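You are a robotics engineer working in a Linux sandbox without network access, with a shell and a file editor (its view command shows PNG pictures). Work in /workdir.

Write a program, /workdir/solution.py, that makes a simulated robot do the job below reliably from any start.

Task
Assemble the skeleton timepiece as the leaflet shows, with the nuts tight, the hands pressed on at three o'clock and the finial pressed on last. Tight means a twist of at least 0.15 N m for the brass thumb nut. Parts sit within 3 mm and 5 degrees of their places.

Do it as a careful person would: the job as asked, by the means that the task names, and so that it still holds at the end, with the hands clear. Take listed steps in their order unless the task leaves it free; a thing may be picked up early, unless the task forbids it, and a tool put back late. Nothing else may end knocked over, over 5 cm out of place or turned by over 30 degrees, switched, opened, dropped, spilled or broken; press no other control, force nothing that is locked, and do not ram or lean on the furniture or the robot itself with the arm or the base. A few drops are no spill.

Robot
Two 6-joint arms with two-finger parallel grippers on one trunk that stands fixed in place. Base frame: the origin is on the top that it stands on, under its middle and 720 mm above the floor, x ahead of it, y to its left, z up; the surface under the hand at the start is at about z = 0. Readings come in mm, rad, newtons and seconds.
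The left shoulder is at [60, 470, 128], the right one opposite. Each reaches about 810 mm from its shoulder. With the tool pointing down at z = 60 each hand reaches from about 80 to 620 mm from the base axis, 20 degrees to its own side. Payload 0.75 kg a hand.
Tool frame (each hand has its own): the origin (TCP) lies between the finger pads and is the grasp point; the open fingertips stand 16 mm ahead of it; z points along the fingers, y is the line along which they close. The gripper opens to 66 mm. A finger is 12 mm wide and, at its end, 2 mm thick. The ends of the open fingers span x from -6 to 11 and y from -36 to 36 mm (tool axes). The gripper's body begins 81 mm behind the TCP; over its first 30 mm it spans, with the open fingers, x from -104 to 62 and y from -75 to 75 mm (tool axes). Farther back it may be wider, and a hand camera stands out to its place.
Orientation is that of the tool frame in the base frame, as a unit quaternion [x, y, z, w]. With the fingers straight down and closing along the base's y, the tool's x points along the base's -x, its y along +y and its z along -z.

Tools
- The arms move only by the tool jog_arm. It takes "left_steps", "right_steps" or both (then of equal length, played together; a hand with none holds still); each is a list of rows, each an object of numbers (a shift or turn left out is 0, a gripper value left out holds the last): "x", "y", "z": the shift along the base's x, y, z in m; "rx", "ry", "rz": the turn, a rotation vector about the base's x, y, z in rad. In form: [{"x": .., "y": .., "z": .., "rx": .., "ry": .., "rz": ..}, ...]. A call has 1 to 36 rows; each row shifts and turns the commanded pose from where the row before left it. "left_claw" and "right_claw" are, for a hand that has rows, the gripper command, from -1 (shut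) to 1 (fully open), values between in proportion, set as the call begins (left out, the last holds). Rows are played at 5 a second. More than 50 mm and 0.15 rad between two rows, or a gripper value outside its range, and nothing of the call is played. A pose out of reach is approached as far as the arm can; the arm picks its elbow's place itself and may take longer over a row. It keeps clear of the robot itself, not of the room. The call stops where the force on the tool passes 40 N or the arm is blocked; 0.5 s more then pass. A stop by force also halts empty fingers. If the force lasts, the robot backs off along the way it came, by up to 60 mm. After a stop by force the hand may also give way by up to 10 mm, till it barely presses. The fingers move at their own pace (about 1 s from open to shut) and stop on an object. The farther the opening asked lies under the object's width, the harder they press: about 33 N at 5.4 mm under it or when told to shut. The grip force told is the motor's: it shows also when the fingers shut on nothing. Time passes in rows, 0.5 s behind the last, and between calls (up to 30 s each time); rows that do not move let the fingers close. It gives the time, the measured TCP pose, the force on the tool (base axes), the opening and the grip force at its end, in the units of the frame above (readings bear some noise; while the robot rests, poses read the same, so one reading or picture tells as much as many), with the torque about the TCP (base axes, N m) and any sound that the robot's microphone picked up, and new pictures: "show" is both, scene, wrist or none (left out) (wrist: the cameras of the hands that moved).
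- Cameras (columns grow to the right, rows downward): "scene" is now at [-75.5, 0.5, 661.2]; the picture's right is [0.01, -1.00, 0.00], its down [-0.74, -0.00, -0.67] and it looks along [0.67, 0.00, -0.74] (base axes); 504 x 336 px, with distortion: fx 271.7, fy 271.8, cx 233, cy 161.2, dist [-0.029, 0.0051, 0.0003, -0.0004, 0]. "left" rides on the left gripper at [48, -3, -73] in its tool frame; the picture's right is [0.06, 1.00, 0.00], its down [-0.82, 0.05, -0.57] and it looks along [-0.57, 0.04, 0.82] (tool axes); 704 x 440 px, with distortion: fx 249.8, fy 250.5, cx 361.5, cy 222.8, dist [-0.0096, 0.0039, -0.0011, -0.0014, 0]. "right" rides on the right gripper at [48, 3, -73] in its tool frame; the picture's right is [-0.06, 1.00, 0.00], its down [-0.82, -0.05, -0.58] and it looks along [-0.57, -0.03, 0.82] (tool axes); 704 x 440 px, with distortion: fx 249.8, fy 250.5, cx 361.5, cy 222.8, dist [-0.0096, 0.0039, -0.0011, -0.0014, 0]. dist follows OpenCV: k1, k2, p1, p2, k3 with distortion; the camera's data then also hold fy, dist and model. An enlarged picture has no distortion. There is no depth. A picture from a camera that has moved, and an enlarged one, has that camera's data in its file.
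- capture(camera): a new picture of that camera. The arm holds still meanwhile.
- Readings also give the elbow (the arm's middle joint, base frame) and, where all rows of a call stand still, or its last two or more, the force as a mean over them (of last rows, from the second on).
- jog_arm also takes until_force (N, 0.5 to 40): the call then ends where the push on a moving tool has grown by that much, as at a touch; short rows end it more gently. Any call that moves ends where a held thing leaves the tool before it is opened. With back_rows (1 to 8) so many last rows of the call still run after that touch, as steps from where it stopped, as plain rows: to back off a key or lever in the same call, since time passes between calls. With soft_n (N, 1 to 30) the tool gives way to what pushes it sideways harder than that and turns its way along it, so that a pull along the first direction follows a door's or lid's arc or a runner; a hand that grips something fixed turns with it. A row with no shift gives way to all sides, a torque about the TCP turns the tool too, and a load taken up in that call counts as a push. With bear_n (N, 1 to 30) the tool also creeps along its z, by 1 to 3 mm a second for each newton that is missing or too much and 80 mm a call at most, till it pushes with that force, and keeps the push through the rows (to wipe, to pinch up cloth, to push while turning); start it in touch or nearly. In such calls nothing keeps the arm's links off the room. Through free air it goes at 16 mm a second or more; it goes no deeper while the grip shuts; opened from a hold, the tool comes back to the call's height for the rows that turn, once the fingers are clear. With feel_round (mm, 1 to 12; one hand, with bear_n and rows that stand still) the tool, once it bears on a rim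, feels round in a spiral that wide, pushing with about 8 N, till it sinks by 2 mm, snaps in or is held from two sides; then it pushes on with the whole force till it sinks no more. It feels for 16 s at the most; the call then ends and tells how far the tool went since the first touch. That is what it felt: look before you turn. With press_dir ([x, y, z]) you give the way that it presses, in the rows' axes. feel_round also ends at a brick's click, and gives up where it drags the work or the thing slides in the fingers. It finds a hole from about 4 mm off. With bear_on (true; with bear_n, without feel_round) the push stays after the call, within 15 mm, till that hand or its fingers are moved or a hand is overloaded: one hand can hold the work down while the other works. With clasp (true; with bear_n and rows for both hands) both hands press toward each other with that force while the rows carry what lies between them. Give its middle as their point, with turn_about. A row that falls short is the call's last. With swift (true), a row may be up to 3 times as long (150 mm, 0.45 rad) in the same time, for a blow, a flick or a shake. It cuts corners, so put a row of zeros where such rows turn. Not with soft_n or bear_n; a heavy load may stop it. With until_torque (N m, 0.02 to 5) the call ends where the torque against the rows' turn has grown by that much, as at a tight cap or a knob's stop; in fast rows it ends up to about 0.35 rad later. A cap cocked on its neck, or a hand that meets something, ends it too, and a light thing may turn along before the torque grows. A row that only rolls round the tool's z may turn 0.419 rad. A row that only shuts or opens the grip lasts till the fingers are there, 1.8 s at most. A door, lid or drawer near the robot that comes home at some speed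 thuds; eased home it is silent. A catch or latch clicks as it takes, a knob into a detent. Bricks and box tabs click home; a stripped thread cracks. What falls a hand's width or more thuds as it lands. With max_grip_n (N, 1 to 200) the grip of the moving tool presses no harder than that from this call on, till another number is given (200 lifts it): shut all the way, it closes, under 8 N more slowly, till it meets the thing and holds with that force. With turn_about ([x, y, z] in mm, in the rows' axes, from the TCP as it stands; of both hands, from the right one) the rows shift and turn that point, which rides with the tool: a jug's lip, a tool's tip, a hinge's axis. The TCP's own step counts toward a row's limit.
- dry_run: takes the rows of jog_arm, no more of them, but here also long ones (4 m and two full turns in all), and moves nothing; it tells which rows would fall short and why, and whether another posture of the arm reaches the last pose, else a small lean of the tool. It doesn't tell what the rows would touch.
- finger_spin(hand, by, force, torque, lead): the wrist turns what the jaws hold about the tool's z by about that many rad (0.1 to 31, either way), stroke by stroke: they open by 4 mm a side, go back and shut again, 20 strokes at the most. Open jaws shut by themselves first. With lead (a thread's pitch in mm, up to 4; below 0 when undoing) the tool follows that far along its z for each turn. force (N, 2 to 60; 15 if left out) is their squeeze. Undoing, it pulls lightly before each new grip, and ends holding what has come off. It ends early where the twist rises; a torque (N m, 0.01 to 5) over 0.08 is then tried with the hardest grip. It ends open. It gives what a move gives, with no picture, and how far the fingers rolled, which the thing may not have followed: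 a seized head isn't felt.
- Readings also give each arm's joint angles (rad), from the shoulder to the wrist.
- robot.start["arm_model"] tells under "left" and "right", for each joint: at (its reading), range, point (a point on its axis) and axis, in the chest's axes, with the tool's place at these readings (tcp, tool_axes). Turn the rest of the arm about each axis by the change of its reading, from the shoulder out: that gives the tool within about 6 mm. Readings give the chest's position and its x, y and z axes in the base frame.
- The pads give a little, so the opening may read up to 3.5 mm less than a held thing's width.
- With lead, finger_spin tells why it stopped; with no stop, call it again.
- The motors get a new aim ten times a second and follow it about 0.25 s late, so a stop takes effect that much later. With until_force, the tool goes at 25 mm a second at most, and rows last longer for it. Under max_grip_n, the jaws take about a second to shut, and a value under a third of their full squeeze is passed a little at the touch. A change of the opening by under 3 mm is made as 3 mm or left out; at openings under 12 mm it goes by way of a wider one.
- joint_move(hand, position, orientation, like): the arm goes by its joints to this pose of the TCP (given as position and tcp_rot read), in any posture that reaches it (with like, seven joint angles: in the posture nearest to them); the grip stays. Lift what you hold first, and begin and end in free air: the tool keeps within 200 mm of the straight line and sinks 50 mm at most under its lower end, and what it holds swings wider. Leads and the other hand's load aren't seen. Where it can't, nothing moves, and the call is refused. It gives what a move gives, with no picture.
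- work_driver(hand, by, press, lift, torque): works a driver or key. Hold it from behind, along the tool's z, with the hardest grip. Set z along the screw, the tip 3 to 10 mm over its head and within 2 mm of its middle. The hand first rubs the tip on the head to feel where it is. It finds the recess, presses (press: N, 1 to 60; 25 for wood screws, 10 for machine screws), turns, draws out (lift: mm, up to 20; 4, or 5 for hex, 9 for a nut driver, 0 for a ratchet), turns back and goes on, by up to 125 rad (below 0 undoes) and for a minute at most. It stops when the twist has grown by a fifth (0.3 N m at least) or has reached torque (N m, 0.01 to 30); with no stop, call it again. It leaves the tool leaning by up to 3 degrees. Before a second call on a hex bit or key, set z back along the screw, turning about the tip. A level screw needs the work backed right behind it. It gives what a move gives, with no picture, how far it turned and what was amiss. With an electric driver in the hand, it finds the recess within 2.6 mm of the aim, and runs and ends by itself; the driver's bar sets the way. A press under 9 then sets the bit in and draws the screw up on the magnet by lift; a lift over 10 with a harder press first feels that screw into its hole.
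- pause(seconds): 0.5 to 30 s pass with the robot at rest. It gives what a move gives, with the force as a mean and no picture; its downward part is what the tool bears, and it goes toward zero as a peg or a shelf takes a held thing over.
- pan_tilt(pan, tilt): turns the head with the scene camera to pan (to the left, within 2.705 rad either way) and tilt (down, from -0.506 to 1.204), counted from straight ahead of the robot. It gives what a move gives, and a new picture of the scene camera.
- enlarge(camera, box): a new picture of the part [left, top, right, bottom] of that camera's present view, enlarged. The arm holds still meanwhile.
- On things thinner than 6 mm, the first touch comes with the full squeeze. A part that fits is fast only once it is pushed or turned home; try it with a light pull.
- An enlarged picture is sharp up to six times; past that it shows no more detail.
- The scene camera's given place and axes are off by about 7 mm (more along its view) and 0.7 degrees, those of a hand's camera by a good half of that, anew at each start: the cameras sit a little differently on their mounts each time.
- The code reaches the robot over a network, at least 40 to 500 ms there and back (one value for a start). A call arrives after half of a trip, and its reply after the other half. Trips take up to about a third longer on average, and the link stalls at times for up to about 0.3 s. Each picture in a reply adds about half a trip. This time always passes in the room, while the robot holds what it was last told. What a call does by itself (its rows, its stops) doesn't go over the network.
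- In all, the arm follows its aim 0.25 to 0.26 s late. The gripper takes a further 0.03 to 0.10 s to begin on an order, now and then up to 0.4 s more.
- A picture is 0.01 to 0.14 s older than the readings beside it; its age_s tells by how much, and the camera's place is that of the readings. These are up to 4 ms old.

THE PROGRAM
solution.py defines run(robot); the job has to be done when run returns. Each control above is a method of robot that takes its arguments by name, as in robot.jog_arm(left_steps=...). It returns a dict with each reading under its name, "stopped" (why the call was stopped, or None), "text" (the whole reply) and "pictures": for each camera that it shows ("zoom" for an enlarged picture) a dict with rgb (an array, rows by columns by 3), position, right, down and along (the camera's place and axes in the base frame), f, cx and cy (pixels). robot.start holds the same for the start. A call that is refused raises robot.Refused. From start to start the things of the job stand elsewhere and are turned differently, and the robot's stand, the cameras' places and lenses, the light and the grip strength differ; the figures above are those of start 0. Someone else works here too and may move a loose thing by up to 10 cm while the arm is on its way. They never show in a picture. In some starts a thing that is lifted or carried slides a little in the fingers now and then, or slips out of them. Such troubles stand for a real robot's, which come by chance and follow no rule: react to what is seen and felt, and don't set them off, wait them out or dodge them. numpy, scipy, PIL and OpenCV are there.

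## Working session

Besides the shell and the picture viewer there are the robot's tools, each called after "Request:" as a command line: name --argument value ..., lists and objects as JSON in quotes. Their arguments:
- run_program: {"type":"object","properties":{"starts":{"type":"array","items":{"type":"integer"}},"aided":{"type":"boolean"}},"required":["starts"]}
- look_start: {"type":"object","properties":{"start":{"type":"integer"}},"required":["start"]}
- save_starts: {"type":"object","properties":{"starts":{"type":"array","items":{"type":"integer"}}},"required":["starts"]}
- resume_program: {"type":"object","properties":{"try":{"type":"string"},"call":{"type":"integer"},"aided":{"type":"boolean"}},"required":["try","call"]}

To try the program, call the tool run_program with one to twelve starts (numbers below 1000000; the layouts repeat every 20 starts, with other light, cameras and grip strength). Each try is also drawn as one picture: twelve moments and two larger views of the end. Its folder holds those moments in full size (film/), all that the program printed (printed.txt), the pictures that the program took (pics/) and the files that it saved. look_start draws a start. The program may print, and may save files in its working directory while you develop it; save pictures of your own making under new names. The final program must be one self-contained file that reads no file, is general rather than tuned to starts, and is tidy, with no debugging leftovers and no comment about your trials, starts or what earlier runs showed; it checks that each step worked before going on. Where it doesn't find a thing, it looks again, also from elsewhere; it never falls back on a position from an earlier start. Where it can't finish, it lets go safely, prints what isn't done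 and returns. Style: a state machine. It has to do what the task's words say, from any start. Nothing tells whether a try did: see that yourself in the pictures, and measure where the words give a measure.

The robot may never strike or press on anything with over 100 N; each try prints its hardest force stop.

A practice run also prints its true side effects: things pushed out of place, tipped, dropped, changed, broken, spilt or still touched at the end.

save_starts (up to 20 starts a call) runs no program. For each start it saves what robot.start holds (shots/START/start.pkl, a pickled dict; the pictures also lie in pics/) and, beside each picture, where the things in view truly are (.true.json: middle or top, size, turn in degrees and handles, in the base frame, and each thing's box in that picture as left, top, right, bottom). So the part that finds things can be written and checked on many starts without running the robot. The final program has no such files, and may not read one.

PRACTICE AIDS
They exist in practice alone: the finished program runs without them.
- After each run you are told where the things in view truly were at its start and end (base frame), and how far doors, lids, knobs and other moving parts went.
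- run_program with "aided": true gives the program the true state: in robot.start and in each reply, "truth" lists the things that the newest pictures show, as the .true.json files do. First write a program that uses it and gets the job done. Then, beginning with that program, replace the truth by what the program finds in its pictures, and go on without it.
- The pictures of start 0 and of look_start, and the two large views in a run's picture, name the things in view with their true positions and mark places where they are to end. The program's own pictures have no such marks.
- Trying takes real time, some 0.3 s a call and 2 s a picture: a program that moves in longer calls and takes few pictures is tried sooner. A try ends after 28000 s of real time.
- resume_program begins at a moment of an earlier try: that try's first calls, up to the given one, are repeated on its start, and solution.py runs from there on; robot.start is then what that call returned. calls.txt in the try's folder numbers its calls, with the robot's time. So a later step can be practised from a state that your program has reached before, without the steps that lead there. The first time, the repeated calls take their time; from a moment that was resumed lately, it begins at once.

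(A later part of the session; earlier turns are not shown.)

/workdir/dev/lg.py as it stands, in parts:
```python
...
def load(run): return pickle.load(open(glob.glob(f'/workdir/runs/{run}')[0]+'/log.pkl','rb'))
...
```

```bash
cd /workdir && cat src/f_arm.py src/h_scene.py
```

```text
# -------------------------------------------------------------------- arms

class Mishap(Exception):
    """A step went wrong in a way that can be tried again."""


JOINTS = [0, 1, 3, 4, 5, 6]
OPEN = 66
TIP = np.array([2.5, 0, 16])


def tool_axes(bearing, lean):
    """The fingers point down, leaning out along a bearing; the camera is on the side behind that bearing."""
    return rot(EZ * bearing) @ rot(EY * (np.pi - lean))


def finger_section(back, opening, side):
    """The four corners of a finger, so far back from its tip (tool frame)."""
    near, far = 7.4 + 0.2 * back + 0.9 * max(back - 52, 0), -2.4 - 0.35 * back
    inner, outer = opening / 2 + 0.1 * back, opening / 2 + 1.6 + 0.46 * back
    return np.array([[x, side * y, TIP[2] - back] for x in (near, far) for y in (inner, outer)])


def finger_edges(opening):
    lines = []
    for side in (-1, 1):
        tip, back = finger_section(0, opening, side), finger_section(30, opening, side)
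        for A, B, n in (tip[1], back[1], 16), (tip[2], back[2], 14), (tip[0], tip[2], 10):
            lines.append((A + 0.06 * (B - A), A + 0.94 * (B - A), n))
    return [Lines(lines)]


class Arm:
    """One arm: its kinematics, its joints' friction, its gripper and its camera.

    Joint angles are those that the motors read; poses are true ones, as far as `errors`
    (six joint offsets, a small turn of the camera and a small shift of the hand) is known.
    """

    def __init__(self, robot, side):
        self.robot, self.side = robot, side
        start, model = robot.start, robot.start["arm_model"][side]
        points = np.array(model["point"])[JOINTS]
        upper = points[2] - points[1]
        self.shoulder = points[1] + start["chest position"]
        self.links = np.linalg.norm([upper, points[4] - points[2], model["tcp"] - points[4]], axis=1)
        self.sign = np.sign(model["axis"][0][2])
        self.knee = np.arctan2(cross(model["axis"][1], EZ) @ upper, upper[2]) - model["at"][1]
        self.range = np.array(model["range"])[JOINTS]
        self.range[2, 0], self.range[3], self.range[4, 0] = self.knee + 0.25, (-1.9, 1.9), 0.2
        self.errors = np.zeros(12)
        self.note(start)
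        self.aim, self.slack = self.q.copy(), np.zeros(6)
        self.play = np.array([5, 10, 2.5, 2.5, 1.5, 3.5]) / 1000
        self.told_mount = inv(self.forward(self.q)) @ self.told_camera(start["pictures"][side])
        self.mount = self.told_mount
        self.wide = Picture(start["pictures"][side], self.camera())
        self.mat = np.array([85.0, 120.0, 150.0])

    # Kinematics

    def forward(self, q):
        waist = rot(EZ * self.sign * q[0])
        upper, fore = waist @ rot(EY * (q[1] + self.knee)), waist @ rot(EY * (q[1] + q[2]))
        hand = fore @ rot(EZ * self.sign * q[3]) @ rot(EY * q[4]) @ rot(EZ * self.sign * q[5])
        return pose(self.shoulder + np.c_[upper[:, 2], fore[:, 2], hand[:, 2]] @ self.links, hand)

    def inverse(self, T):
        """Joint angles for a pose or an array of poses; out of reach, the arm is stretched."""
        R, (a, b, c) = T[..., :3, :3], self.links
        x, y, z = np.moveaxis(T[..., :3, 3] - c * R[..., 2] - self.shoulder, -1, 0)
        waist = np.arctan2(y, x)
        bend = np.arccos(np.clip((x * x + y * y + z * z - a * a - b * b) / (2 * a * b), -1, 1))
        upper = np.arctan2(np.hypot(x, y), z) - np.arctan2(b * np.sin(bend), a + b * np.cos(bend))
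        M = Rotation.from_euler("ZY", np.stack([waist, upper + bend], -1)).inv().as_matrix() @ R
        return np.stack([self.sign * waist, upper - self.knee, bend + self.knee,
                         self.sign * np.arctan2(M[..., 1, 2], M[..., 0, 2]), np.arccos(np.clip(M[..., 2, 2], -1, 1)),
                         self.sign * np.arctan2(M[..., 2, 1], -M[..., 2, 0])], -1)

    def joints(self, T):
        return self.inverse(T @ pose(-self.errors[9:])) - self.errors[:6]

    def leeway(self, T):
        """How far the joints are from their limits at a pose (negative: out of reach)."""
        q = self.joints(T)
        return np.minimum(q - self.range[:, 0], self.range[:, 1] - q).min(-1)

    def tool(self, q=None):
        return self.forward((self.q if q is None else q) + self.errors[:6]) @ pose(self.errors[9:])

    def camera(self, errors=None):
        errors = self.errors if errors is None else errors
        return self.forward(self.q + errors[:6]) @ moved(self.mount, errors[6:], TIP)

    def bearing(self, point):
        return heading(point - self.shoulder)

    # Moving

    def note(self, reply):
        side = self.side
        self.q = self.inverse(pose(reply[side + "_position"], Rotation.from_quat(reply[side + "_tcp_rot"]).as_matrix()))
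        self.opening = reply[side + "_grip_width"]
        self.force, self.torque = np.array(reply[side + "_wrist_force"]), np.array(reply[side + "_torque"])
        self.stopped, self.text = reply["stopped"], reply["text"]

    def command(self, aims, opening=None, **options):
        """Sends the motors' aim through these joint angles."""
        rows, before = [], self.forward(self.aim)
        for aim in aims:
            after = self.forward(aim)
            step = np.r_[(after[:3, 3] - before[:3, 3]) / 1000, rotvec(after[:3, :3] @ before[:3, :3].T)]
            n = int(max(np.linalg.norm(step[:3]) / 0.049, np.linalg.norm(step[3:]) / 0.149)) + 1
            rows += [dict(zip(("x", "y", "z", "rx", "ry", "rz"), map(float, step / n)))] * n
            before = after
        if opening is not None:
            options[self.side + "_claw"] = float(np.clip(2 * opening / OPEN - 1, -1, 1))
        self.aim = aims[-1]
        for first in range(0, len(rows), 36):
            self.note(self.robot.jog_arm(**{self.side + "_steps": rows[first:first + 36]}, **options))
            if self.stopped:
                self.lose_aim()
                break

    def lose_aim(self):
        """After the robot has moved its aim by itself, takes it to be where the arm is."""
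        self.aim, self.slack = self.q.copy(), np.zeros(6)

    def follow(self, path, opening=None, **options):
        """Moves the joints through a path. A joint that turns back is first led across its friction."""
        aims, aim, q = [], self.aim, self.q
        for goal in path:
            step = goal - q
            step[(np.abs(step) < 0.001) & (step * self.slack <= 0)] = 0
            slack = np.where(step == 0, self.slack, np.sign(step) * self.play)
            aim, q, self.slack = aim + step + slack - self.slack, q + step, slack
            aims.append(aim)
        self.command(aims, opening, **options)

    def line(self, start, end, pace=45):
        """Joint angles along a straight move, `pace` mm or less to a row."""
        shift, twist = end[:3, 3] - start[:3, 3], rotvec(end[:3, :3] @ start[:3, :3].T)
        n = int(max(np.linalg.norm(shift) / pace, np.linalg.norm(twist) / 0.13)) + 1
        poses = np.array([pose(start[:3, 3] + s * shift, rot(s * twist) @ start[:3, :3]) for s in np.arange(1, n + 1) / n])
        if self.leeway(poses).min() < -0.12:
            raise Mishap("the way is out of reach")
        return list(self.joints(poses))

    def arc(self, start, end):
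        """Joint angles along an even move of all joints."""
        coarse = np.array([self.forward(q) for q in np.linspace(start, end, 9)])
        length = np.linalg.norm(np.diff(coarse[:, :3, 3], axis=0), axis=1).max() * 8
        twist = max(np.linalg.norm(rotvec(B[:3, :3] @ A[:3, :3].T)) for A, B in zip(coarse, coarse[1:])) * 8
        return list(np.linspace(start, end, int(max(length / 46, twist / 0.14)) + 2)[1:])

    def glide(self, T, pace=45, opening=None):
        self.follow(self.line(self.tool(), T, pace), opening)

    def settle(self, T, tolerance=1.5, tries=3):
        """Corrects the tool's pose till the readings put it near enough."""
        for _ in range(tries):
            error = inv(T) @ self.tool()
            if np.linalg.norm(error[:3, 3]) < tolerance and np.linalg.norm(rotvec(error)) < tolerance / 80:
                break
            self.glide(T)

    def set_fingers(self, opening, **options):
        self.command([self.aim], opening, **options)

    def gauge_friction(self):
        """Rocks all joints to and fro, and takes their friction from how far they trail."""
        here, lags = self.aim, []
        for way in (1, -1, 1, -1):
            self.command([here - way * 0.03] * 2 + [here - way * 0.015, here])
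            lags.append(way * (here - self.q))
        self.play = np.clip(np.mean(lags, axis=0), 0.001, 0.025)
        self.slack = -self.play

    # Seeing

    @staticmethod
    def told_camera(data):
        return pose(data["position"], square_up(np.c_[data["right"], data["down"], data["along"]]))

    def picture(self, X=None, masked=True):
        """A new picture: the whole view, or an enlargement that takes in the points X."""
        if X is None:
            data = self.robot.capture(camera=self.side)["pictures"][self.side]
        else:
            data = self.robot.enlarge(camera=self.side, box=self.box(X))["pictures"]["zoom"]
        self.q = self.inverse(self.told_camera(data) @ inv(self.told_mount))
        picture = Picture(data, self.camera())
        if masked:
            self.mask_fingers(picture)
        if X is None:
            mat = mat_colour(picture)
            self.mat = self.mat if mat is None else mat
        return picture

    def box(self, X):
        self.wide.camera, size = self.camera(), self.wide.size
        uv = np.clip(self.wide.project(X), 0, size)
        span = np.ceil(size * np.clip((np.ptp(uv, axis=0) / size).max(), 1 / 6, 1)).astype(int)
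        corner = np.clip((uv.min(0) + uv.max(0) - span) / 2, 0, size - span).astype(int)
        return [int(v) for v in np.r_[corner, corner + span]]

    def mask_fingers(self, picture):
        for side in (-1, 1):
            for backs in (-0.6, 50), (50, 72):
                sections = np.vstack([finger_section(back, self.opening - 0.8, side) for back in backs])
                sections += [[0.7, 0, 0], [0.7, 1.2 * side, 0], [-0.7, 0, 0], [-0.7, 1.2 * side, 0]] * 2
                picture.block(apply(self.tool(), sections))

    def find_mount(self):
        """Finds where the camera truly sits, from the fingertips' outline at two openings."""
        views = []
        for opening in (24, OPEN):
            self.set_fingers(opening)
            span = TIP + [[x, y, 0] for x in (-28, 22) for y in (-self.opening / 2 - 22, self.opening / 2 + 22)]
            views.append((self.picture(apply(self.tool(), span), masked=False), self.opening))
        tool, prior = self.tool(), stiffness(0.001, 8)
        toward = unit(apply(tool, TIP) - self.camera()[:3, 3])
        guesses = [pose(toward * depth) @ tool for depth in np.arange(-12, 12.1, 1.5)]
        fits = [seek_edges(picture, finger_edges(opening), guesses, TIP, prior, 12) for picture, opening in views]
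        if min(fit.support for fit in fits) < 0.5:
            raise Mishap("the fingertips were not made out")
        weights = [fit.information[3:, 3:] for fit in fits]
        tip = np.linalg.solve(sum(weights), sum(w @ fit.pivot for w, fit in zip(weights, fits)))
        self.mount = pose(TIP - apply(inv(tool), tip)) @ self.mount

    def viewpoint(self, point, distance, bearing, lean, slant):
        """The tool's pose from which the camera sees a point at a slant to the fingers."""
        R = tool_axes(bearing, lean)
        return pose(point - R @ (self.mount[:3, 3] + distance * rot(-slant * EY) @ EZ), R)


# ------------------------------------------------------------------- scene

BENCH, BENCH_HALF, BENCH_DENSITY = np.array([400.0, 0, 12]), np.array([320, 560]), 0.7
CARRY_HEIGHT = 150


def bench_plan(picture, mat):
    return Plan(picture, mat, BENCH, BENCH_HALF, BENCH_DENSITY)


def signed_distance(mask):
    out, within = (cv2.distanceTransform(m.astype(np.uint8), cv2.DIST_L2, 5) for m in (~mask, mask))
    return np.minimum(out, 1000) / BENCH_DENSITY - np.minimum(within, 1000) / BENCH_DENSITY


class Scene:
    """What is known to be on the bench: the plate, the parts, the mat, and low or bulky clutter."""

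    def __init__(self):
        self.plate = Thing(PLATE, pose([400, 0, PLATE_LEVEL]))
        self.parts = []
        self.maps = None

    def things(self, without=None):
        return [thing for thing in [self.plate] + self.parts if thing is not without]

    def screens(self, point, reach, without=None):
        return [(thing.kind.solids, thing.T) for thing in self.things(without)
                if np.linalg.norm(thing.middle - point) < reach + thing.kind.radius]

    def map_clutter(self, views):
        """Marks what no view shows as ground and no known thing accounts for."""
        blue = ground = low = strange = False
        for picture, mat in views:
            plan = bench_plan(picture, mat)
            near, unknown = plan.within(430), ~plan.covered(self.things())
            blue, ground = blue | plan.blue & near, ground | (plan.ground > 0.7) & near
            low = low | (plan.small() > 0.5) & unknown & near
            strange = strange | (plan.strange() > 0.5) & unknown
        blue = cv2.morphologyEx(blue.astype(np.uint8), cv2.MORPH_OPEN, np.ones((15, 15), np.uint8))
        mat = cv2.fillConvexPoly(np.zeros_like(blue), cv2.boxPoints(cv2.minAreaRect(cv2.findNonZero(blue))).astype(np.int32), 1)
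        covered = np.zeros_like(blue)
        cv2.fillConvexPoly(covered, cv2.convexHull(self.cells(apply(self.plate.T, PLATE.corners))), 1)
        masks = mat > 0, low & ~ground, bulky(strange & ~ground & (covered == 0), BENCH_DENSITY)
        self.maps = np.dstack([signed_distance(mask) for mask in masks])

    @staticmethod
    def cells(X):
        cells = (np.clip(X[..., :2] - BENCH[:2], -BENCH_HALF, BENCH_HALF - 3) + BENCH_HALF) * BENCH_DENSITY
        return np.round(cells).astype(np.int32)

    def aside(self, X):
        """How far points are, seen from above, from the mat, from low clutter and from bulky things."""
        if self.maps is None:
            return np.zeros(len(X)), np.full(len(X), 100.0), 560 - X[:, 0]
        cells = self.cells(X)
        return self.maps[cells[:, 1], cells[:, 0]].T

    def distance(self, X, without=None, floor_allowance=0):
        """How far each point is from everything (up to 25 mm). Clutter is given a cautious height."""
        flat = X.reshape(-1, 3)
        z, (mat, low, bulk) = flat[:, 2], self.aside(flat)
        d = np.minimum.reduce([np.minimum(z - TABLE, outside(mat, z, -99, MAT)) + floor_allowance,
                               outside(low, z, -99, 24), outside(bulk - 8, z, -99, 95 - np.minimum(bulk, 0))])
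        for thing in self.things(without):
            corners = apply(thing.T, thing.kind.corners)
            near = np.flatnonzero(z < corners[:, 2].max() + 25)
            near = near[((flat[near, :2] > corners.min(0)[:2] - 25) & (flat[near, :2] < corners.max(0)[:2] + 25)).all(1)]
            d[near] = np.minimum(d[near], thing.kind.distance(apply(inv(thing.T), flat[near])))
        return np.minimum(d, 25).reshape(X.shape[:-1])


@lru_cache(64)
def hand_points(opening):
    """Points on the fingers and the gripper's body (tool frame), and the extra room that each needs."""
    points, room = [], []
    for back in (0, 3, 7, 12, 18, 25, 33, 42, 52, 62):
        for side in (-1, 1):
            a, b, c, d = finger_section(back, opening, side)
            rim = [a, b, c, d, (a + c) / 2, (b + d) / 2] + [(a + b) / 2, (c + d) / 2, (3 * b + d) / 4, (b + 3 * d) / 4] * (back > 20)
            points += rim
            room += [0.06 * back] * len(rim)
    body = [(x, y, -81) for x in np.linspace(-104, 62, 10) for y in np.linspace(-75, 75, 9)]
    body += [(x, y, z) for z in (-100, -125) for x in (-104, 70) for y in np.linspace(-75, 75, 9)]
    body += [(x, y, -68) for x in (38, 62) for y in (-22, 0, 22)]
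    return np.vstack([points, body]), np.r_[room, [9] * len(body)]
```

```bash
cd /workdir && cat src/i_grasp.py src/z_job.py dev/tail.py dev/build.py dev/lg.py dev/t12.py dev/t7.py
```

```text
# ------------------------------------------------------------ grasp planning

PAD = TIP - 4 * EZ
SPINS = np.array([turn(EZ * a) for a in rad(np.arange(0, 360, 10))])
NEVER = 1000.0


class Hold:
    """A way of holding a part: the tool's pose in the part's frame, closing along y."""

    def __init__(self, kind, band, pitch, height):
        radius, low, high = band
        self.pitch, self.width = pitch, 2 * radius
        self.opening = min(OPEN, self.width + 13)
        self.T = pose(EZ * height, tool_axes(0, pitch)) @ pose(-PAD)
        x, _, z = apply(inv(self.T), np.outer(np.arange(low + 0.25, high, 0.5), EZ)).T
        back = TIP[2] - z
        self.contact = 0.5 * ((back > 1) & (back < 24) & (x > -1 - 0.35 * back) & (x < 6 + 0.2 * back)).sum()
        self.cost = 12 * np.exp(-self.contact / 4)
        self.others = [solid for solid in kind.solids if kind is not BRIDGE and (isinstance(solid, Slab) or solid.r0 > radius + 0.6)]

    def spin_costs(self, kind):
        """What it costs, for each of the SPINS, that the shut fingers come near the rest of the part."""
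        if kind is BRIDGE:
            return np.where(np.abs(SPINS[:, 1, 0]) > 0.999, 0, NEVER)
        X = placed((SPINS if kind.keyed else SPINS[:1]) @ self.T, hand_points(self.width)[0])
        gap = np.minimum.reduce([solid.distance(X).min(-1) for solid in self.others] + [np.full(len(X), 9)])
        return np.broadcast_to(np.where(gap < 1, NEVER, np.maximum(3.5 - gap, 0) ** 2), len(SPINS))


def holds(kind):
    for band in kind.bands:
        low, high = band[1:]
        for pitch in rad(np.arange(-170, 181, 10)):
            for height in np.linspace(low + 1, high - 1, int(np.clip((high - low) / 2.2, 4, 7))):
                hold = Hold(kind, band, pitch, height)
                if hold.contact >= 3:
                    yield hold


def placed(poses, X):
    return X @ np.swapaxes(poses[..., :3, :3], -1, -2) + poses[..., None, :3, 3]


def pose_costs(arm, scene, poses, opening, lift, without):
    """How awkward and how cramped each pose of the tool is, coming down to it from `lift` mm above."""
    costs = np.full(len(poses), NEVER)
    lean = np.arccos(-np.clip(poses[:, 2, 2], -1, 1))
    leeway = np.minimum(arm.leeway(poses), arm.leeway(pose(EZ * lift) @ poses))
    able = np.flatnonzero((lean < rad(62)) & (leeway > 0.08))
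    if len(able):
        X, room = hand_points(opening)
        hand = placed(poses[able], X)
        gaps = scene.distance(hand, without, 3.5) - room
        tips = np.concatenate([hand[:, :36] + EZ * z for z in (10, 22, 36)], axis=1)
        gap = np.minimum(gaps.min(1), scene.distance(tips, without, 3.5).min(1))
        costs[able] = (0.25 * np.maximum(6 - gap, 0) ** 2 + 8 * np.maximum(1 - gap, 0) + 4 * lean[able] ** 2
                       + 30 * np.maximum(0.35 - leeway[able], 0) ** 2 + 0.15 * np.abs(arm.joints(poses[able])[:, 5]))
    return costs


class Move:
    """A planned move of one part: the tool's pose in the part's frame, and where the part is to go."""

    def __init__(self, cost, arm, hold, flip, grip, goal):
        self.cost, self.arm, self.hold, self.flip, self.grip, self.goal = cost, arm, hold, flip, grip, goal


class Planner:
    """Finds the best way for one arm to take up a part and to put it down elsewhere."""

    def __init__(self, arm, scene, kind, T, without):
        self.arm, self.scene, self.kind, self.without = arm, scene, kind, without
        self.picks = []
        flips = [np.eye(4)] + [pose(2 * kind.centre, rot(EX * np.pi))] * kind.reversible
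        for hold in holds(kind):
            for flip in flips:
                poses = T @ flip @ SPINS @ hold.T
                if poses[:, 2, 2].min() < -0.45:
                    costs = hold.cost + hold.spin_costs(kind) + 25 * poses[:, 2, 1] ** 2 * (abs(T[2, 2]) < 0.5)
                    able = costs < NEVER
                    costs[able] += pose_costs(arm, scene, poses[able], hold.opening, 60, without)
                    if costs.min() < NEVER:
                        self.picks.append((hold, flip, costs))
        self.picks.sort(key=lambda pick: pick[2].min())

    def best(self, goals, lift, keyed):
        """The best move to one of these poses of the part; if keyed, goal k goes with spin k."""
        best = Move(NEVER, self.arm, None, None, None, None)
        for hold, flip, picks in self.picks:
            if picks.min() >= best.cost:
                break
            puts = pose_costs(self.arm, self.scene, goals @ hold.T, min(OPEN, hold.width + 8), lift, self.without)
            i, j = ((picks + puts).argmin(),) * 2 if keyed else (picks.argmin(), puts.argmin())
            if picks[i] + puts[j] < best.cost:
                best = Move(picks[i] + puts[j], self.arm, hold, flip, SPINS[i] @ hold.T, goals[j] @ inv(SPINS[i]))
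        return best

    def to_seat(self, step):
        return self.best(self.scene.plate.T @ step.seat @ SPINS, step.travel + step.mouth[2] + 20, self.kind.keyed)


# --------------------------------------------------------------------- job

class Job:
    def __init__(self, robot):
        self.arms = [Arm(robot, "left"), Arm(robot, "right")]
        self.calibration = Calibration(self.arms)
        self.scene = Scene()

    # Getting about

    def rest_pose(self, arm):
        point = arm.shoulder * [1, 0.85, 0] + [220, 0, 260]
        return pose(point, tool_axes(arm.bearing(point), 0))

    def travel(self, arm, T):
        arm.follow(arm.arc(arm.q, arm.joints(T)))

    def take_turn(self, arm):
        """Sends the other arm to its rest."""
        for other in self.arms:
            if other is not arm and np.linalg.norm((other.tool() - self.rest_pose(other))[:3, 3]) > 40:
                self.travel(other, self.rest_pose(other))

    def view(self, arm, point, distance, bearing=0.0, lean=0.1):
        """Takes the camera to where it sees a point, as nearly in the wanted way as it can."""
        X, room = hand_points(OPEN)
        ways = [(abs(extra) + 0.3 * pull + farther / 150, farther, pull, extra)
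                for extra in rad(np.arange(-10, 50, 5)) for pull in (0, 0.3, 0.6, 1) for farther in (0, 20, 45, 80)]
        for _, farther, pull, extra in sorted(ways):
            T = arm.viewpoint(point, distance + farther, bearing + pull * wrap(arm.bearing(point) - bearing), lean + extra)
            hand = apply(T, X)
            if arm.leeway(T) > 0.15 and hand[:, 2].min() > CARRY_HEIGHT and (self.scene.distance(hand) - room).min() > 10:
                self.take_turn(arm)
                self.travel(arm, T)
                return True
        return False

    def nearest_arm(self, point):
        return min(self.arms, key=lambda arm: np.linalg.norm(arm.shoulder - point))

    # Looking

    def calibrate(self):
        plate = self.scene.plate
        for arm in self.arms:
            self.travel(arm, self.rest_pose(arm))
        for arm in self.arms:
            arm.find_mount()
            s = -arm.sign
            first = True
            for spot, distance, bearing, lean in (((0, 0), 330, 0, 10), ((0, 60), 230, -50, 15), ((0, 0), 250, -90, 40), ((0, -30), 200, -20, 35),
                                                  ((0, 60), 280, -150, 0), ((0, 40), 330, 40, 5), ((-20, 30), 170, -60, 25)):
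                point = apply(plate.T, [spot[0], s * spot[1], 20])
                if not self.view(arm, point, distance, s * rad(bearing), rad(lean)):
                    print("no view", spot, distance, bearing)
                    continue
                fit = seek_plate(arm.picture(), arm.mat, plate.T, 150 if first else 40)
                if fit is None:
                    print("no plate")
                    continue
                first = False
                picture = arm.picture(apply(fit.T, PLATE.corners))
                fit = fit_edges([picture], PLATE_MARKS, fit.T, np.zeros(3), stiffness(0.02, 5), (6, 4, 3, 2, 2))
                plate.T = self.calibration.learn(arm, fit)
            arm.gauge_friction()

    def missing(self):
        """The kinds of part of which fewer are known than the leaflet needs."""
        known = [part.kind for part in self.scene.parts]
        return [kind for kind in KINDS + [BRIDGE] if known.count(kind) < sum(step.kind is kind for step in LEAFLET)]

    def examine(self, point):
        """Takes a close look at a point, and notes the part that lies there, if any."""
        arm = self.nearest_arm(point)
        if not self.view(arm, point, 220):
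            return
        picture = arm.picture(point + ring(52, 0, 8))
        found = identify(picture, arm.mat, point, KINDS, self.scene.screens(point, 60))
        if found:
            self.scene.parts.append(Thing(found[0], found[1].T))

    def survey(self):
        views, tried = [], []
        for arm in self.arms:
            spots = []
            for x, y in (200, 130), (350, 130), (500, 130), (500, 380), (350, 380), (200, 380):
                if not self.view(arm, np.array([x, -arm.sign * y, 20]), 330):
                    continue
                picture = arm.picture()
                views.append((picture, arm.mat))
                if BRIDGE in self.missing():
                    fit = seek_bridge(picture, arm.mat, pose([x, -arm.sign * y, 20]), 200, self.scene.things())
                    if fit and fit.support > 0.6:
                        self.scene.parts.append(Thing(BRIDGE, fit.T))
                spots += [(picture, point, strength) for point, strength in bench_plan(picture, arm.mat).spots(self.scene.things(), 385)]
            for picture, point, strength in spots:
                point = picture.on_level(picture.project(point), 24)[0]
                known = any(picture.covers(apply(part.T, part.kind.corners), point, 4) for part in self.scene.parts)
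                if strength > 0.6 and not known and all(np.linalg.norm(point - other) > 12 for other in tried):
                    tried.append(point)
                    self.examine(point)
        self.scene.map_clutter(views)
        print("missing", [kind.name for kind in self.missing()], "parts", len(self.scene.parts), "looks", len(tried))


def run(robot):
    job = Job(robot)
    job.calibrate()
    job.survey()


# ======================================================= DEV TAIL (not part of the final program)
import pickle as _pk, sys as _sys, time as _time, traceback as _tb
np.set_printoptions(suppress=True, linewidth=170, precision=2)
_LOG = []
_state = dict(calls=0, truth=None, t=0)


class _Spy:
    def __init__(self, robot):
        self._r = robot; self.start = robot.start; self.Refused = robot.Refused

    def __getattr__(self, name):
        f = getattr(self._r, name)

        def call(**kw):
            r = f(**kw); _state['calls'] += 1; _state['t'] = r.get('t', _state['t'])
            if r.get('truth'): _state['truth'] = r['truth']
            if r.get('stopped'): print('   [stopped #%d %s] %s' % (_state['calls'], name, r['stopped']))
            _state['last'] = r
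            return r
        return call


_picture = Arm.picture


def _logged(self, X=None, masked=True):
    p = _picture(self, X, masked); d = dict(list(_state['last']['pictures'].values())[0])
    d['rgb'] = cv2.imencode('.png', d['rgb'])[1]
    _LOG.append(dict(tag=_sys._getframe(1).f_code.co_name, call=_state['calls'], side=self.side, data=d, camera=p.camera, wide=X is None, q=self.q.copy(), aim=self.aim.copy(),
                     tool=self.tool(), opening=self.opening, mat=self.mat, mount=self.mount, errors=self.errors.copy(), blocked=cv2.imencode('.png', p.blocked)[1], truth=_state['last'].get('truth'), X=X))
    return p


Arm.picture = _logged
_run = run
_BYNAME = {k.name: k for k in KINDS + [BRIDGE, PLATE]}


def _dump(o):
    """Plain-data copy of the job (classes by name), so that it pickles whatever the module is called."""
    memo = {}
    def go(o):
        if id(o) in memo: return memo[id(o)]
        if isinstance(o, Kind): return ('__K', o.name)
        if isinstance(o, Step): return ('__S', LEAFLET.index(o))
        if isinstance(o, (list, tuple)): return type(o)(go(v) for v in o)
        if isinstance(o, dict): return {go(k): go(v) for k, v in o.items()}
        if type(o).__name__ in globals() and hasattr(o, '__dict__') and globals()[type(o).__name__] is type(o):
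            d = memo[id(o)] = {'__class': type(o).__name__}
            d.update({k: go(v) for k, v in o.__dict__.items() if k not in ('robot', 'tone', 'slopes')})
            return d
        return o
    return go(o)


def _undump(o, robot):
    memo = {}
    def go(o):
        if id(o) in memo: return memo[id(o)]
        if isinstance(o, tuple) and len(o) == 2 and isinstance(o[0], str) and o[0] in ('__K', '__S'): return _BYNAME[o[1]] if o[0] == '__K' else LEAFLET[o[1]]
        if isinstance(o, (list, tuple)): return type(o)(go(v) for v in o)
        if isinstance(o, dict) and '__class' in o:
            x = memo[id(o)] = object.__new__(globals()[o['__class']])
            x.__dict__.update({k: go(v) for k, v in o.items() if k != '__class'})
            if isinstance(x, Arm): x.robot = robot
            if isinstance(x, Picture): x.slopes = {}
            return x
        if isinstance(o, dict): return {go(k): go(v) for k, v in o.items()}
        return o
    return go(o)


def _snap(job, tag=''):
    import gzip
    with gzip.open('snap_%d.pkl' % _state['calls'], 'wb', 1) as f: _pk.dump(_dump(job), f)


def _resume(robot, run, call):
    import gzip
    _state['calls'] = call
    return _undump(_pk.load(gzip.open('/workdir/runs/%s/snap_%d.pkl' % (run, call))), robot)


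def run(robot):
    t0 = _time.time()
    try:
        (_experiment if '_experiment' in globals() else _run)(_Spy(robot))
    except Exception:
        _tb.print_exc(file=_sys.stdout)
    finally:
        _pk.dump(_LOG, open('log.pkl', 'wb'))
        print('calls', _state['calls'], 'pictures', len(_LOG), 'robot time', _state['t'], 'wall', round(_time.time() - t0), 'cpu', round(_time.process_time()))
"""build.py            -> dev/sol.py only
build.py dev [exp.py] -> solution.py with dev tail (and an experiment)
build.py final        -> clean solution.py"""
import glob,sys
src=''.join(open(f).read() for f in sorted(glob.glob('/workdir/src/*.py')))
open('/workdir/dev/sol.py','w').write(src)
if len(sys.argv)>1:
    if sys.argv[1]=='dev': src+=open('/workdir/dev/tail.py').read()+''.join(open(f).read() for f in sys.argv[2:])
    open('/workdir/solution.py','w').write(src)
import sys; sys.path.insert(0,'/workdir/dev')
import os; os.environ["OPENBLAS_NUM_THREADS"]="1"
from sol import *
import pickle,time,glob
np.set_printoptions(suppress=True,linewidth=170,precision=2)
def load(run): return pickle.load(open(glob.glob(f'/workdir/runs/{run}')[0]+'/log.pkl','rb'))
def pic(e):
    d=dict(e['data']); d['rgb']=cv2.imdecode(d['rgb'],1); p=Picture(d,e['camera']); p.blocked=cv2.imdecode(e['blocked'],0); return p
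def draw(p,items=(),screens=(),text=''):
    im=p.rgb[:,:,::-1].copy()
    for k,(solids,T) in enumerate(items):
        for u in Outline(p,solids,T,screens).uv: cv2.circle(im,tuple(np.round(u*4).astype(int)),4,[(255,0,255),(0,255,0),(0,0,255)][k%3],-1,cv2.LINE_AA,2)
    cv2.putText(im,text,(3,22),0,.8,(0,255,255),2); return im
def sheet(ims,cols,w=400,name='m'):
    ims=[cv2.resize(i,(w,int(w*ims[0].shape[0]/ims[0].shape[1])),interpolation=cv2.INTER_AREA) for i in ims]
    while len(ims)%cols: ims.append(ims[0]*0)
    cv2.imwrite(f'/workdir/view/{name}.png',np.vstack([np.hstack(ims[i:i+cols]) for i in range(0,len(ims),cols)]))

def plate_true(s):
    s%=20
    return pose([368 if s==18 else 418,-50 if s in(4,11) else 50 if s in(12,15) else 0,36])
from lg import *
from t7 import mkarm
import gzip
s=int(sys.argv[1]); f=sorted(glob.glob('/workdir/runs/012_start%d/snap_*'%s),key=lambda f:int(f.split('_')[-1][:-4]))[-1]
d=pickle.load(gzip.open(f))['scene']; B={k.name:k for k in KINDS+[BRIDGE]}
sc=Scene(); sc.plate.T=d['plate']['T']; sc.maps=d['maps']; sc.parts=[Thing(B[p['kind'][1]],p['T']) for p in d['parts']]
arms=[mkarm(s,'left'),mkarm(s,'right')]
for step in LEAFLET:
    t0=time.time(); P=[p for p in sc.parts if p.kind is step.kind and not p.mounted]
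    if not P: continue
    ms=[(Planner(a,sc,p.kind,p.T,p).to_seat(step),p) for a in arms for p in P]; m,p=min(ms,key=lambda m:m[0].cost)
    if m.cost<NEVER:
        T=p.T@m.flip@m.grip; U=m.goal@m.grip
        print('%-16s %-5s cost %5.1f pitch %3.0f h %4.1f contact %4.1f bearing %4.0f -> %4.0f lean %2.0f'%(step.kind.name,m.arm.side,m.cost,np.degrees(m.hold.pitch),apply(m.hold.T,PAD)[2],m.hold.contact,np.degrees(heading(-T[:3,0])),np.degrees(heading(-U[:3,0])),np.degrees(angle(T[:3,2],-EZ))),'%.1fs'%(time.time()-t0))
    else: print(step.kind.name,'none')
    p.T=sc.plate.T@step.seat; p.mounted=True
from lg import *
from scipy.optimize import least_squares
D=pickle.load(open('cal012.pkl','rb'))
class R: pass
def mkarm(s,side):
    r=R(); r.start=pickle.load(open('/workdir/shots/%d/start.pkl'%(s%20),'rb')); return Arm(r,side)
if __name__=='__main__':
  for (s,side),rows in D.items():
    arm=mkarm(s,side); P=plate_true(s)
    def res(x,mode,raw=False):
        out=[]
        for q,seen,info,mount,_,_,aim in rows:
            dq=x[:6].copy()
            F=arm.forward(q); 
            if mode>=2:
                reach=np.hypot(*(F[:3,3]-100*F[:3,2]-arm.shoulder)[:2])/500
                dq[1]+=x[12]*(reach-1); dq[2]+=x[13]*(np.sin(q[1]+q[2])-1); dq[4]+=x[14]*np.sin(q[1]+q[2]+q[4])
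            cam=arm.forward(q+dq)@moved(mount,np.r_[x[6:9],x[9:12]*(mode>=1)*100],TIP)
            T=cam@seen; out.append(np.r_[rotvec(T@inv(P))*200,(T@inv(seen))[:3,3]-(P@inv(seen))[:3,3]])
        out=np.array(out)
        return out if raw else np.r_[out.ravel(),x/np.r_[[.04]*6,[.01]*3,[.05]*3,[.03]*3]]
    txt=''
    for mode in (0,1,2):
        x=least_squares(res,np.zeros(15),args=(mode,)).x; r=res(x,mode,True)
        txt+=' | %.2fdeg %.1fmm'%(np.degrees(np.sqrt((r[:,:3]**2).sum(1).mean())/200),np.sqrt((r[:,3:]**2).sum(1).mean()))
    print(s,side[0],txt,np.degrees(x[:9]).round(1),(x[9:12]*100).round(1),np.degrees(x[12:]).round(1))
```

```bash
cd /workdir && ls shots/0 shots/0/pics runs | head -60; python -c "
import json
d=json.load(open('shots/0/pics/000_scene.true.json'))
d=d if isinstance(d,list) else d.get('things',d)
for t in d: print(t)
" | cut -c1-330; cat dev/t4.py dev/t9.py dev/ds.py; ls runs/012_start0
```

```text
runs:
002_start1
003_start0
004_start0
005_start0
006_start0
007_start0
008_start0
009_start0
010_start0
011_start0
011_start17
011_start9
012_start0
012_start10
012_start12
012_start15
012_start16
012_start17
012_start4
012_start9

shots/0:
pics
start.pkl

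shots/0/pics:
000_left.json
000_left.png
000_left.true.json
000_right.json
000_right.png
000_right.true.json
000_scene.json
000_scene.png
000_scene.true.json
{'name': 'mainspring barrel', 'centre': [544.0, 378.0, 29.0], 'size': [59.0, 59.0, 44.0], 'yaw': -170.0, 'tilt': 19, 'foot_top_z': [-3.0, 61.0], 'box': [111, 151, 126, 162]}
{'name': 'center wheel', 'centre': [367.0, 378.0, 32.0], 'size': [53.0, 53.0, 44.0], 'yaw': -173.0, 'tilt': 0, 'foot_top_z': [10.0, 54.0], 'box': [93, 190, 112, 205]}
{'name': 'third wheel', 'centre': [466.0, 286.0, 32.0], 'size': [45.0, 45.0, 44.0], 'yaw': 130.0, 'tilt': 0, 'foot_top_z': [10.0, 54.0], 'box': [134, 163, 149, 175]}
{'name': 'fourth wheel', 'centre': [447.0, 178.0, 32.0], 'size': [39.0, 39.0, 44.0], 'yaw': 26.0, 'tilt': 0, 'foot_top_z': [10.0, 54.0], 'box': [169, 168, 182, 180]}
{'name': 'escape wheel', 'centre': [366.0, 255.0, 32.0], 'size': [29.0, 29.0, 44.0], 'yaw': -90.0, 'tilt': 0, 'foot_top_z': [10.0, 54.0], 'box': [139, 190, 149, 202]}
{'name': 'pallet anchor', 'centre': [331.0, 197.0, 32.0], 'size': [25.0, 39.0, 44.0], 'yaw': -90.0, 'tilt': 0, 'foot_top_z': [10.0, 54.0], 'box': [157, 199, 169, 212]}
{'name': 'brass pillar', 'centre': [306.0, 335.0, 33.0], 'size': [18.0, 18.0, 45.0], 'yaw': -90.0, 'tilt': 0, 'foot_top_z': [10.0, 55.0], 'box': [105, 206, 117, 221]}
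{'name': 'brass pillar', 'centre': [221.0, 150.0, 33.0], 'size': [18.0, 18.0, 45.0], 'yaw': 66.0, 'tilt': 0, 'foot_top_z': [10.0, 55.0], 'box': [170, 236, 180, 251]}
{'name': 'bridge bar', 'centre': [281.0, 0.0, 24.0], 'size': [248.0, 20.0, 8.0], 'yaw': -90.0, 'tilt': 0, 'foot_top_z': [20.0, 28.0], 'box': [188, 219, 281, 228]}
{'name': 'clock face', 'centre': [404.0, -383.0, 17.0], 'size': [56.0, 56.0, 13.0], 'yaw': -66.0, 'tilt': 0, 'foot_top_z': [10.0, 23.0], 'box': [351, 179, 371, 196]}
{'name': 'bell stem', 'centre': [379.0, -190.0, 35.0], 'size': [16.0, 16.0, 50.0], 'yaw': -122.0, 'tilt': 0, 'foot_top_z': [10.0, 60.0], 'box': [295, 183, 304, 199]}
{'name': 'steel bell', 'centre': [481.0, -270.0, 20.0], 'size': [52.0, 52.0, 20.0], 'yaw': -90.0, 'tilt': 0, 'foot_top_z': [10.0, 30.0], 'box': [309, 161, 326, 176]}
{'name': 'brass thumb nut', 'centre': [257.0, -182.0, 17.0], 'size': [23.0, 23.0, 13.0], 'yaw': 125.0, 'tilt': 0, 'foot_top_z': [10.0, 23.0], 'box': [299, 228, 308, 237]}
{'name': 'brass thumb nut', 'centre': [326.0, -260.0, 17.0], 'size': [23.0, 23.0, 13.0], 'yaw': -90.0, 'tilt': 0, 'foot_top_z': [10.0, 23.0], 'box': [322, 206, 331, 214]}
{'name': 'brass thumb nut', 'centre': [316.0, -375.0, 17.0], 'size': [23.0, 23.0, 13.0], 'yaw': 177.0, 'tilt': 0, 'foot_top_z': [10.0, 23.0], 'box': [363, 208, 373, 217]}
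{'name': 'short hour pointer', 'centre': [506.0, -158.0, 15.0], 'size': [23.0, 12.0, 10.0], 'yaw': 28.0, 'tilt': 0, 'foot_top_z': [10.0, 20.0]}
from lg import *
import gzip,sys
NAME={'short hour pointer':'hour hand','long minute pointer':'minute hand','brass finial':'finial'}
def truths(L):
    out=[]
    for e in L:
        for t in e['truth'] or []:
            n=NAME.get(t['name'],t['name'])
            if n in [k.name for k in KINDS] and not any(o[0]==n and np.linalg.norm(o[1]-t['centre'])<3 for o in out): out.append((n,np.array(t['centre']),t['tilt'],t['yaw']))
    return out
if __name__=='__main__':
  for s in (0,4,9,10,12,15,16,17):
    run='012_start%d'%s; L=load(run); T=truths(L)
    f=sorted(glob.glob('/workdir/runs/%s/snap_*'%run),key=lambda f:int(f.split('_')[-1][:-4]))[-1]
    sc=pickle.load(gzip.open(f))['scene']; print('==',s,sc['plate']['T'][:3,3])
    B={k.name:k for k in KINDS+[BRIDGE]}; used=set(); errs=[]
    for p in sc['parts']:
        k=B[p['kind'][1]]; m=apply(p['T'],k.centre)
        if k is BRIDGE: print('  bridge',m,np.degrees(heading(p['T'][:3,0])).round(1)); continue
        i=min(range(len(T)),key=lambda i:np.linalg.norm(T[i][1]-m)); t=T[i]; tilt=np.degrees(angle(p['T'][:3,2],EZ))
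        if k.reversible: tilt=min(tilt,180-tilt); tt=min(t[2],180-t[2])
        else: tt=t[2]
        if t[0]!=k.name or np.linalg.norm(t[1]-m)>8 or abs(tilt-tt)>6: print('  BAD',k.name,m.round(),round(tilt),'true',t)
        else: errs.append(m-t[1])
        if t[0]==k.name: used.add(i)
    print('  missed',[T[i] for i in range(len(T)) if i not in used]); print('  err mean',np.mean(errs,0),'sd',np.std(errs,0))
from ds import *
from multiprocessing import Pool
cv2.setNumThreads(1)
D=dataset(sys.argv[1:] or ('012',)); B={k.name:k for k in KINDS}
tl=lambda T:np.degrees(angle(T[:3,2],EZ))
def one(i):
    s,e,pt,t=D[i]; S=Sighting(pic(e),e['mat'],pt); P=plate_true(s); others=[Thing(PLATE,P),Thing(BRIDGE,pose([-137,0,-16])@P)]
    g=S.identify(KINDS,others,False); mode='u'
    if not g or g.trust<(.85 if g.kind is NUT else .66):
        first=g and '%s %.2f'%(g.kind.name,g.trust)
        g=S.identify([B[t[0]]] if t else [NUT,PILLAR,MINUTE],others,True); mode='t (%s)'%first
    ok=g and t and g.kind.name==t[0] and (abs(tl(g.T)-t[2])<5 or (g.kind.reversible and abs(180-tl(g.T)-t[2])<5))
    if not(ok and mode=='u') and (t or (g and g.trust>.4)): return '%d s%d %s %s -> %s %s'%(i,s,'ok ' if ok else 'BAD',t and (t[0],t[2]),g and '%s %.0f %.2f'%(g.kind.name,tl(g.T),g.trust),mode)
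if __name__=='__main__':
    t0=time.time()
    with Pool(2) as P: print('\n'.join(r for r in P.map(one,range(len(D)),4) if r))
    print(time.time()-t0)
"""data set of close-ups: (start, entry, point, truth or None)"""
from lg import *
from t4 import truths
import os
def dataset(runs=('012',)):
    out=[]
    for r in runs:
        for d in sorted(glob.glob('/workdir/runs/%s_start*'%r),key=lambda d:int(d.split('start')[1])):
            s=int(d.split('start')[1]); L=pickle.load(open(d+'/log.pkl','rb')); T=truths(L)
            for e in L:
                if e['tag']=='examine':
                    pt=e['X'].mean(0); t=min(T,key=lambda t:np.linalg.norm((t[1]-pt)[:2]))
                    out.append((s,e,pt,t if np.linalg.norm((t[1]-pt)[:2])<26 else None))
    return out
if __name__=='__main__':
    D=dataset(); print(len(D)); ims=[]
    for i,(s,e,pt,t) in enumerate(D):
        if t is None or t[2]>5 or (t[0] in('finial','minute hand','clock face','steel bell','bell stem') and s in(4,15,16)):
            p=pic(e); u=p.project(pt); im=cv2.getRectSubPix(p.rgb[:,:,::-1].copy(),(380,380),tuple(u))
            cv2.putText(im,'%d s%d %s'%(i,s,'-' if t is None else t[0][-6:]+' %d'%t[2]),(3,28),0,1,(0,0,255),2); ims.append(im)
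    print(len(ims)); sheet(ims,10,190)
calls.txt
film
film.png
log.pkl
pics
printed.txt
snap_125.pkl
snap_61.pkl
solution.py
```

View /workdir/start0/pics/000_scene.png

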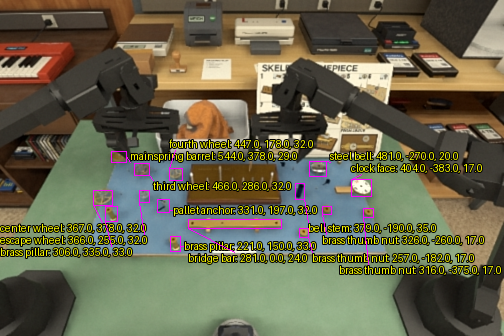

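```bash
cd /workdir/dev && python build.py && sed -i 's/(.85 if g.kind is NUT else .66)/.66/' t9.py && timeout 500 python t9.py; cat cal012.pkl >/dev/null; cat ../runs/012_start0/calls.txt | sed -n '1,12p' | cut -c1-200
```

```text
7 s0 ok  ('mainspring barrel', 19) -> mainspring barrel 18 0.78 t (mainspring barrel 0.42)
10 s0 BAD None -> brass thumb nut 89 0.62 t (finial 0.45)
16 s0 BAD None -> finial 0 0.80 u
27 s4 ok  ('brass pillar', 90) -> brass pillar 90 0.66 t (finial 0.31)
29 s4 BAD None -> brass thumb nut 89 0.53 t (finial 0.52)
34 s4 ok  ('clock face', 21) -> clock face 21 0.75 t (clock face 0.43)
35 s4 BAD None -> brass pillar 84 0.41 t (finial 0.22)
38 s4 BAD None -> brass pillar 91 0.40 t (finial 0.24)
50 s9 ok  ('clock face', 15) -> clock face 15 0.81 t (clock face 0.53)
58 s9 ok  ('steel bell', 17) -> steel bell 19 0.65 t (steel bell 0.65)
61 s10 ok  ('brass pillar', 90) -> brass pillar 90 0.84 t (finial 0.48)
71 s10 ok  ('clock face', 8) -> clock face 9 0.79 t (clock face 0.60)
81 s12 BAD None -> brass pillar 0 0.87 u
87 s12 BAD None -> center wheel 0 0.77 u
88 s12 ok  ('brass pillar', 90) -> brass pillar 92 0.59 t (finial 0.00)
89 s12 ok  ('brass pillar', 90) -> brass pillar 88 0.66 t (finial 0.00)
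91 s12 BAD None -> brass thumb nut 90 0.48 t (finial 0.49)
99 s12 ok  ('brass thumb nut', 90) -> brass thumb nut 90 0.81 t (None)
110 s15 BAD None -> finial 0 0.69 u
113 s15 BAD None -> brass thumb nut 71 0.61 t (finial 0.21)
118 s15 ok  ('clock face', 21) -> clock face 22 0.75 t (clock face 0.43)
120 s15 ok  ('brass thumb nut', 59) -> brass thumb nut 60 0.84 t (brass thumb nut 0.42)
121 s15 BAD None -> brass pillar 90 0.40 t (clock face 0.37)
123 s16 ok  ('escape wheel', 74) -> escape wheel 74 0.85 t (escape wheel 0.38)
128 s16 ok  ('mainspring barrel', 18) -> mainspring barrel 17 0.63 t (mainspring barrel 0.26)
131 s16 ok  ('escape wheel', 74) -> escape wheel 75 0.75 t (escape wheel 0.32)
133 s16 BAD None -> brass thumb nut 89 0.49 t (finial 0.51)
140 s16 BAD None -> finial 0 0.81 u
142 s16 BAD None -> brass pillar 78 0.44 t (brass thumb nut 0.18)
143 s16 BAD None -> clock face 0 0.89 u
146 s17 BAD None -> escape wheel 0 0.79 u
151 s17 ok  ('center wheel', 40) -> center wheel 41 0.73 t (escape wheel 0.00)
152 s17 ok  ('brass pillar', 90) -> brass pillar 90 0.64 t (finial 0.36)
156 s17 BAD None -> clock face 0 0.94 u
162 s17 BAD None -> finial 0 0.87 u
164 s17 BAD None -> minute hand 24 0.68 t (minute hand 0.58)
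133.11557579040527
1 1.8 s jog_arm
2 4.1 s jog_arm
3 5.5 s jog_arm
4 5.6 s enlarge
5 7.1 s jog_arm
6 7.3 s enlarge
7 10.3 s jog_arm
8 10.4 s capture
9 11.4 s enlarge
10 13.8 s jog_arm
11 13.9 s capture
12 15.0 s enlarge
```

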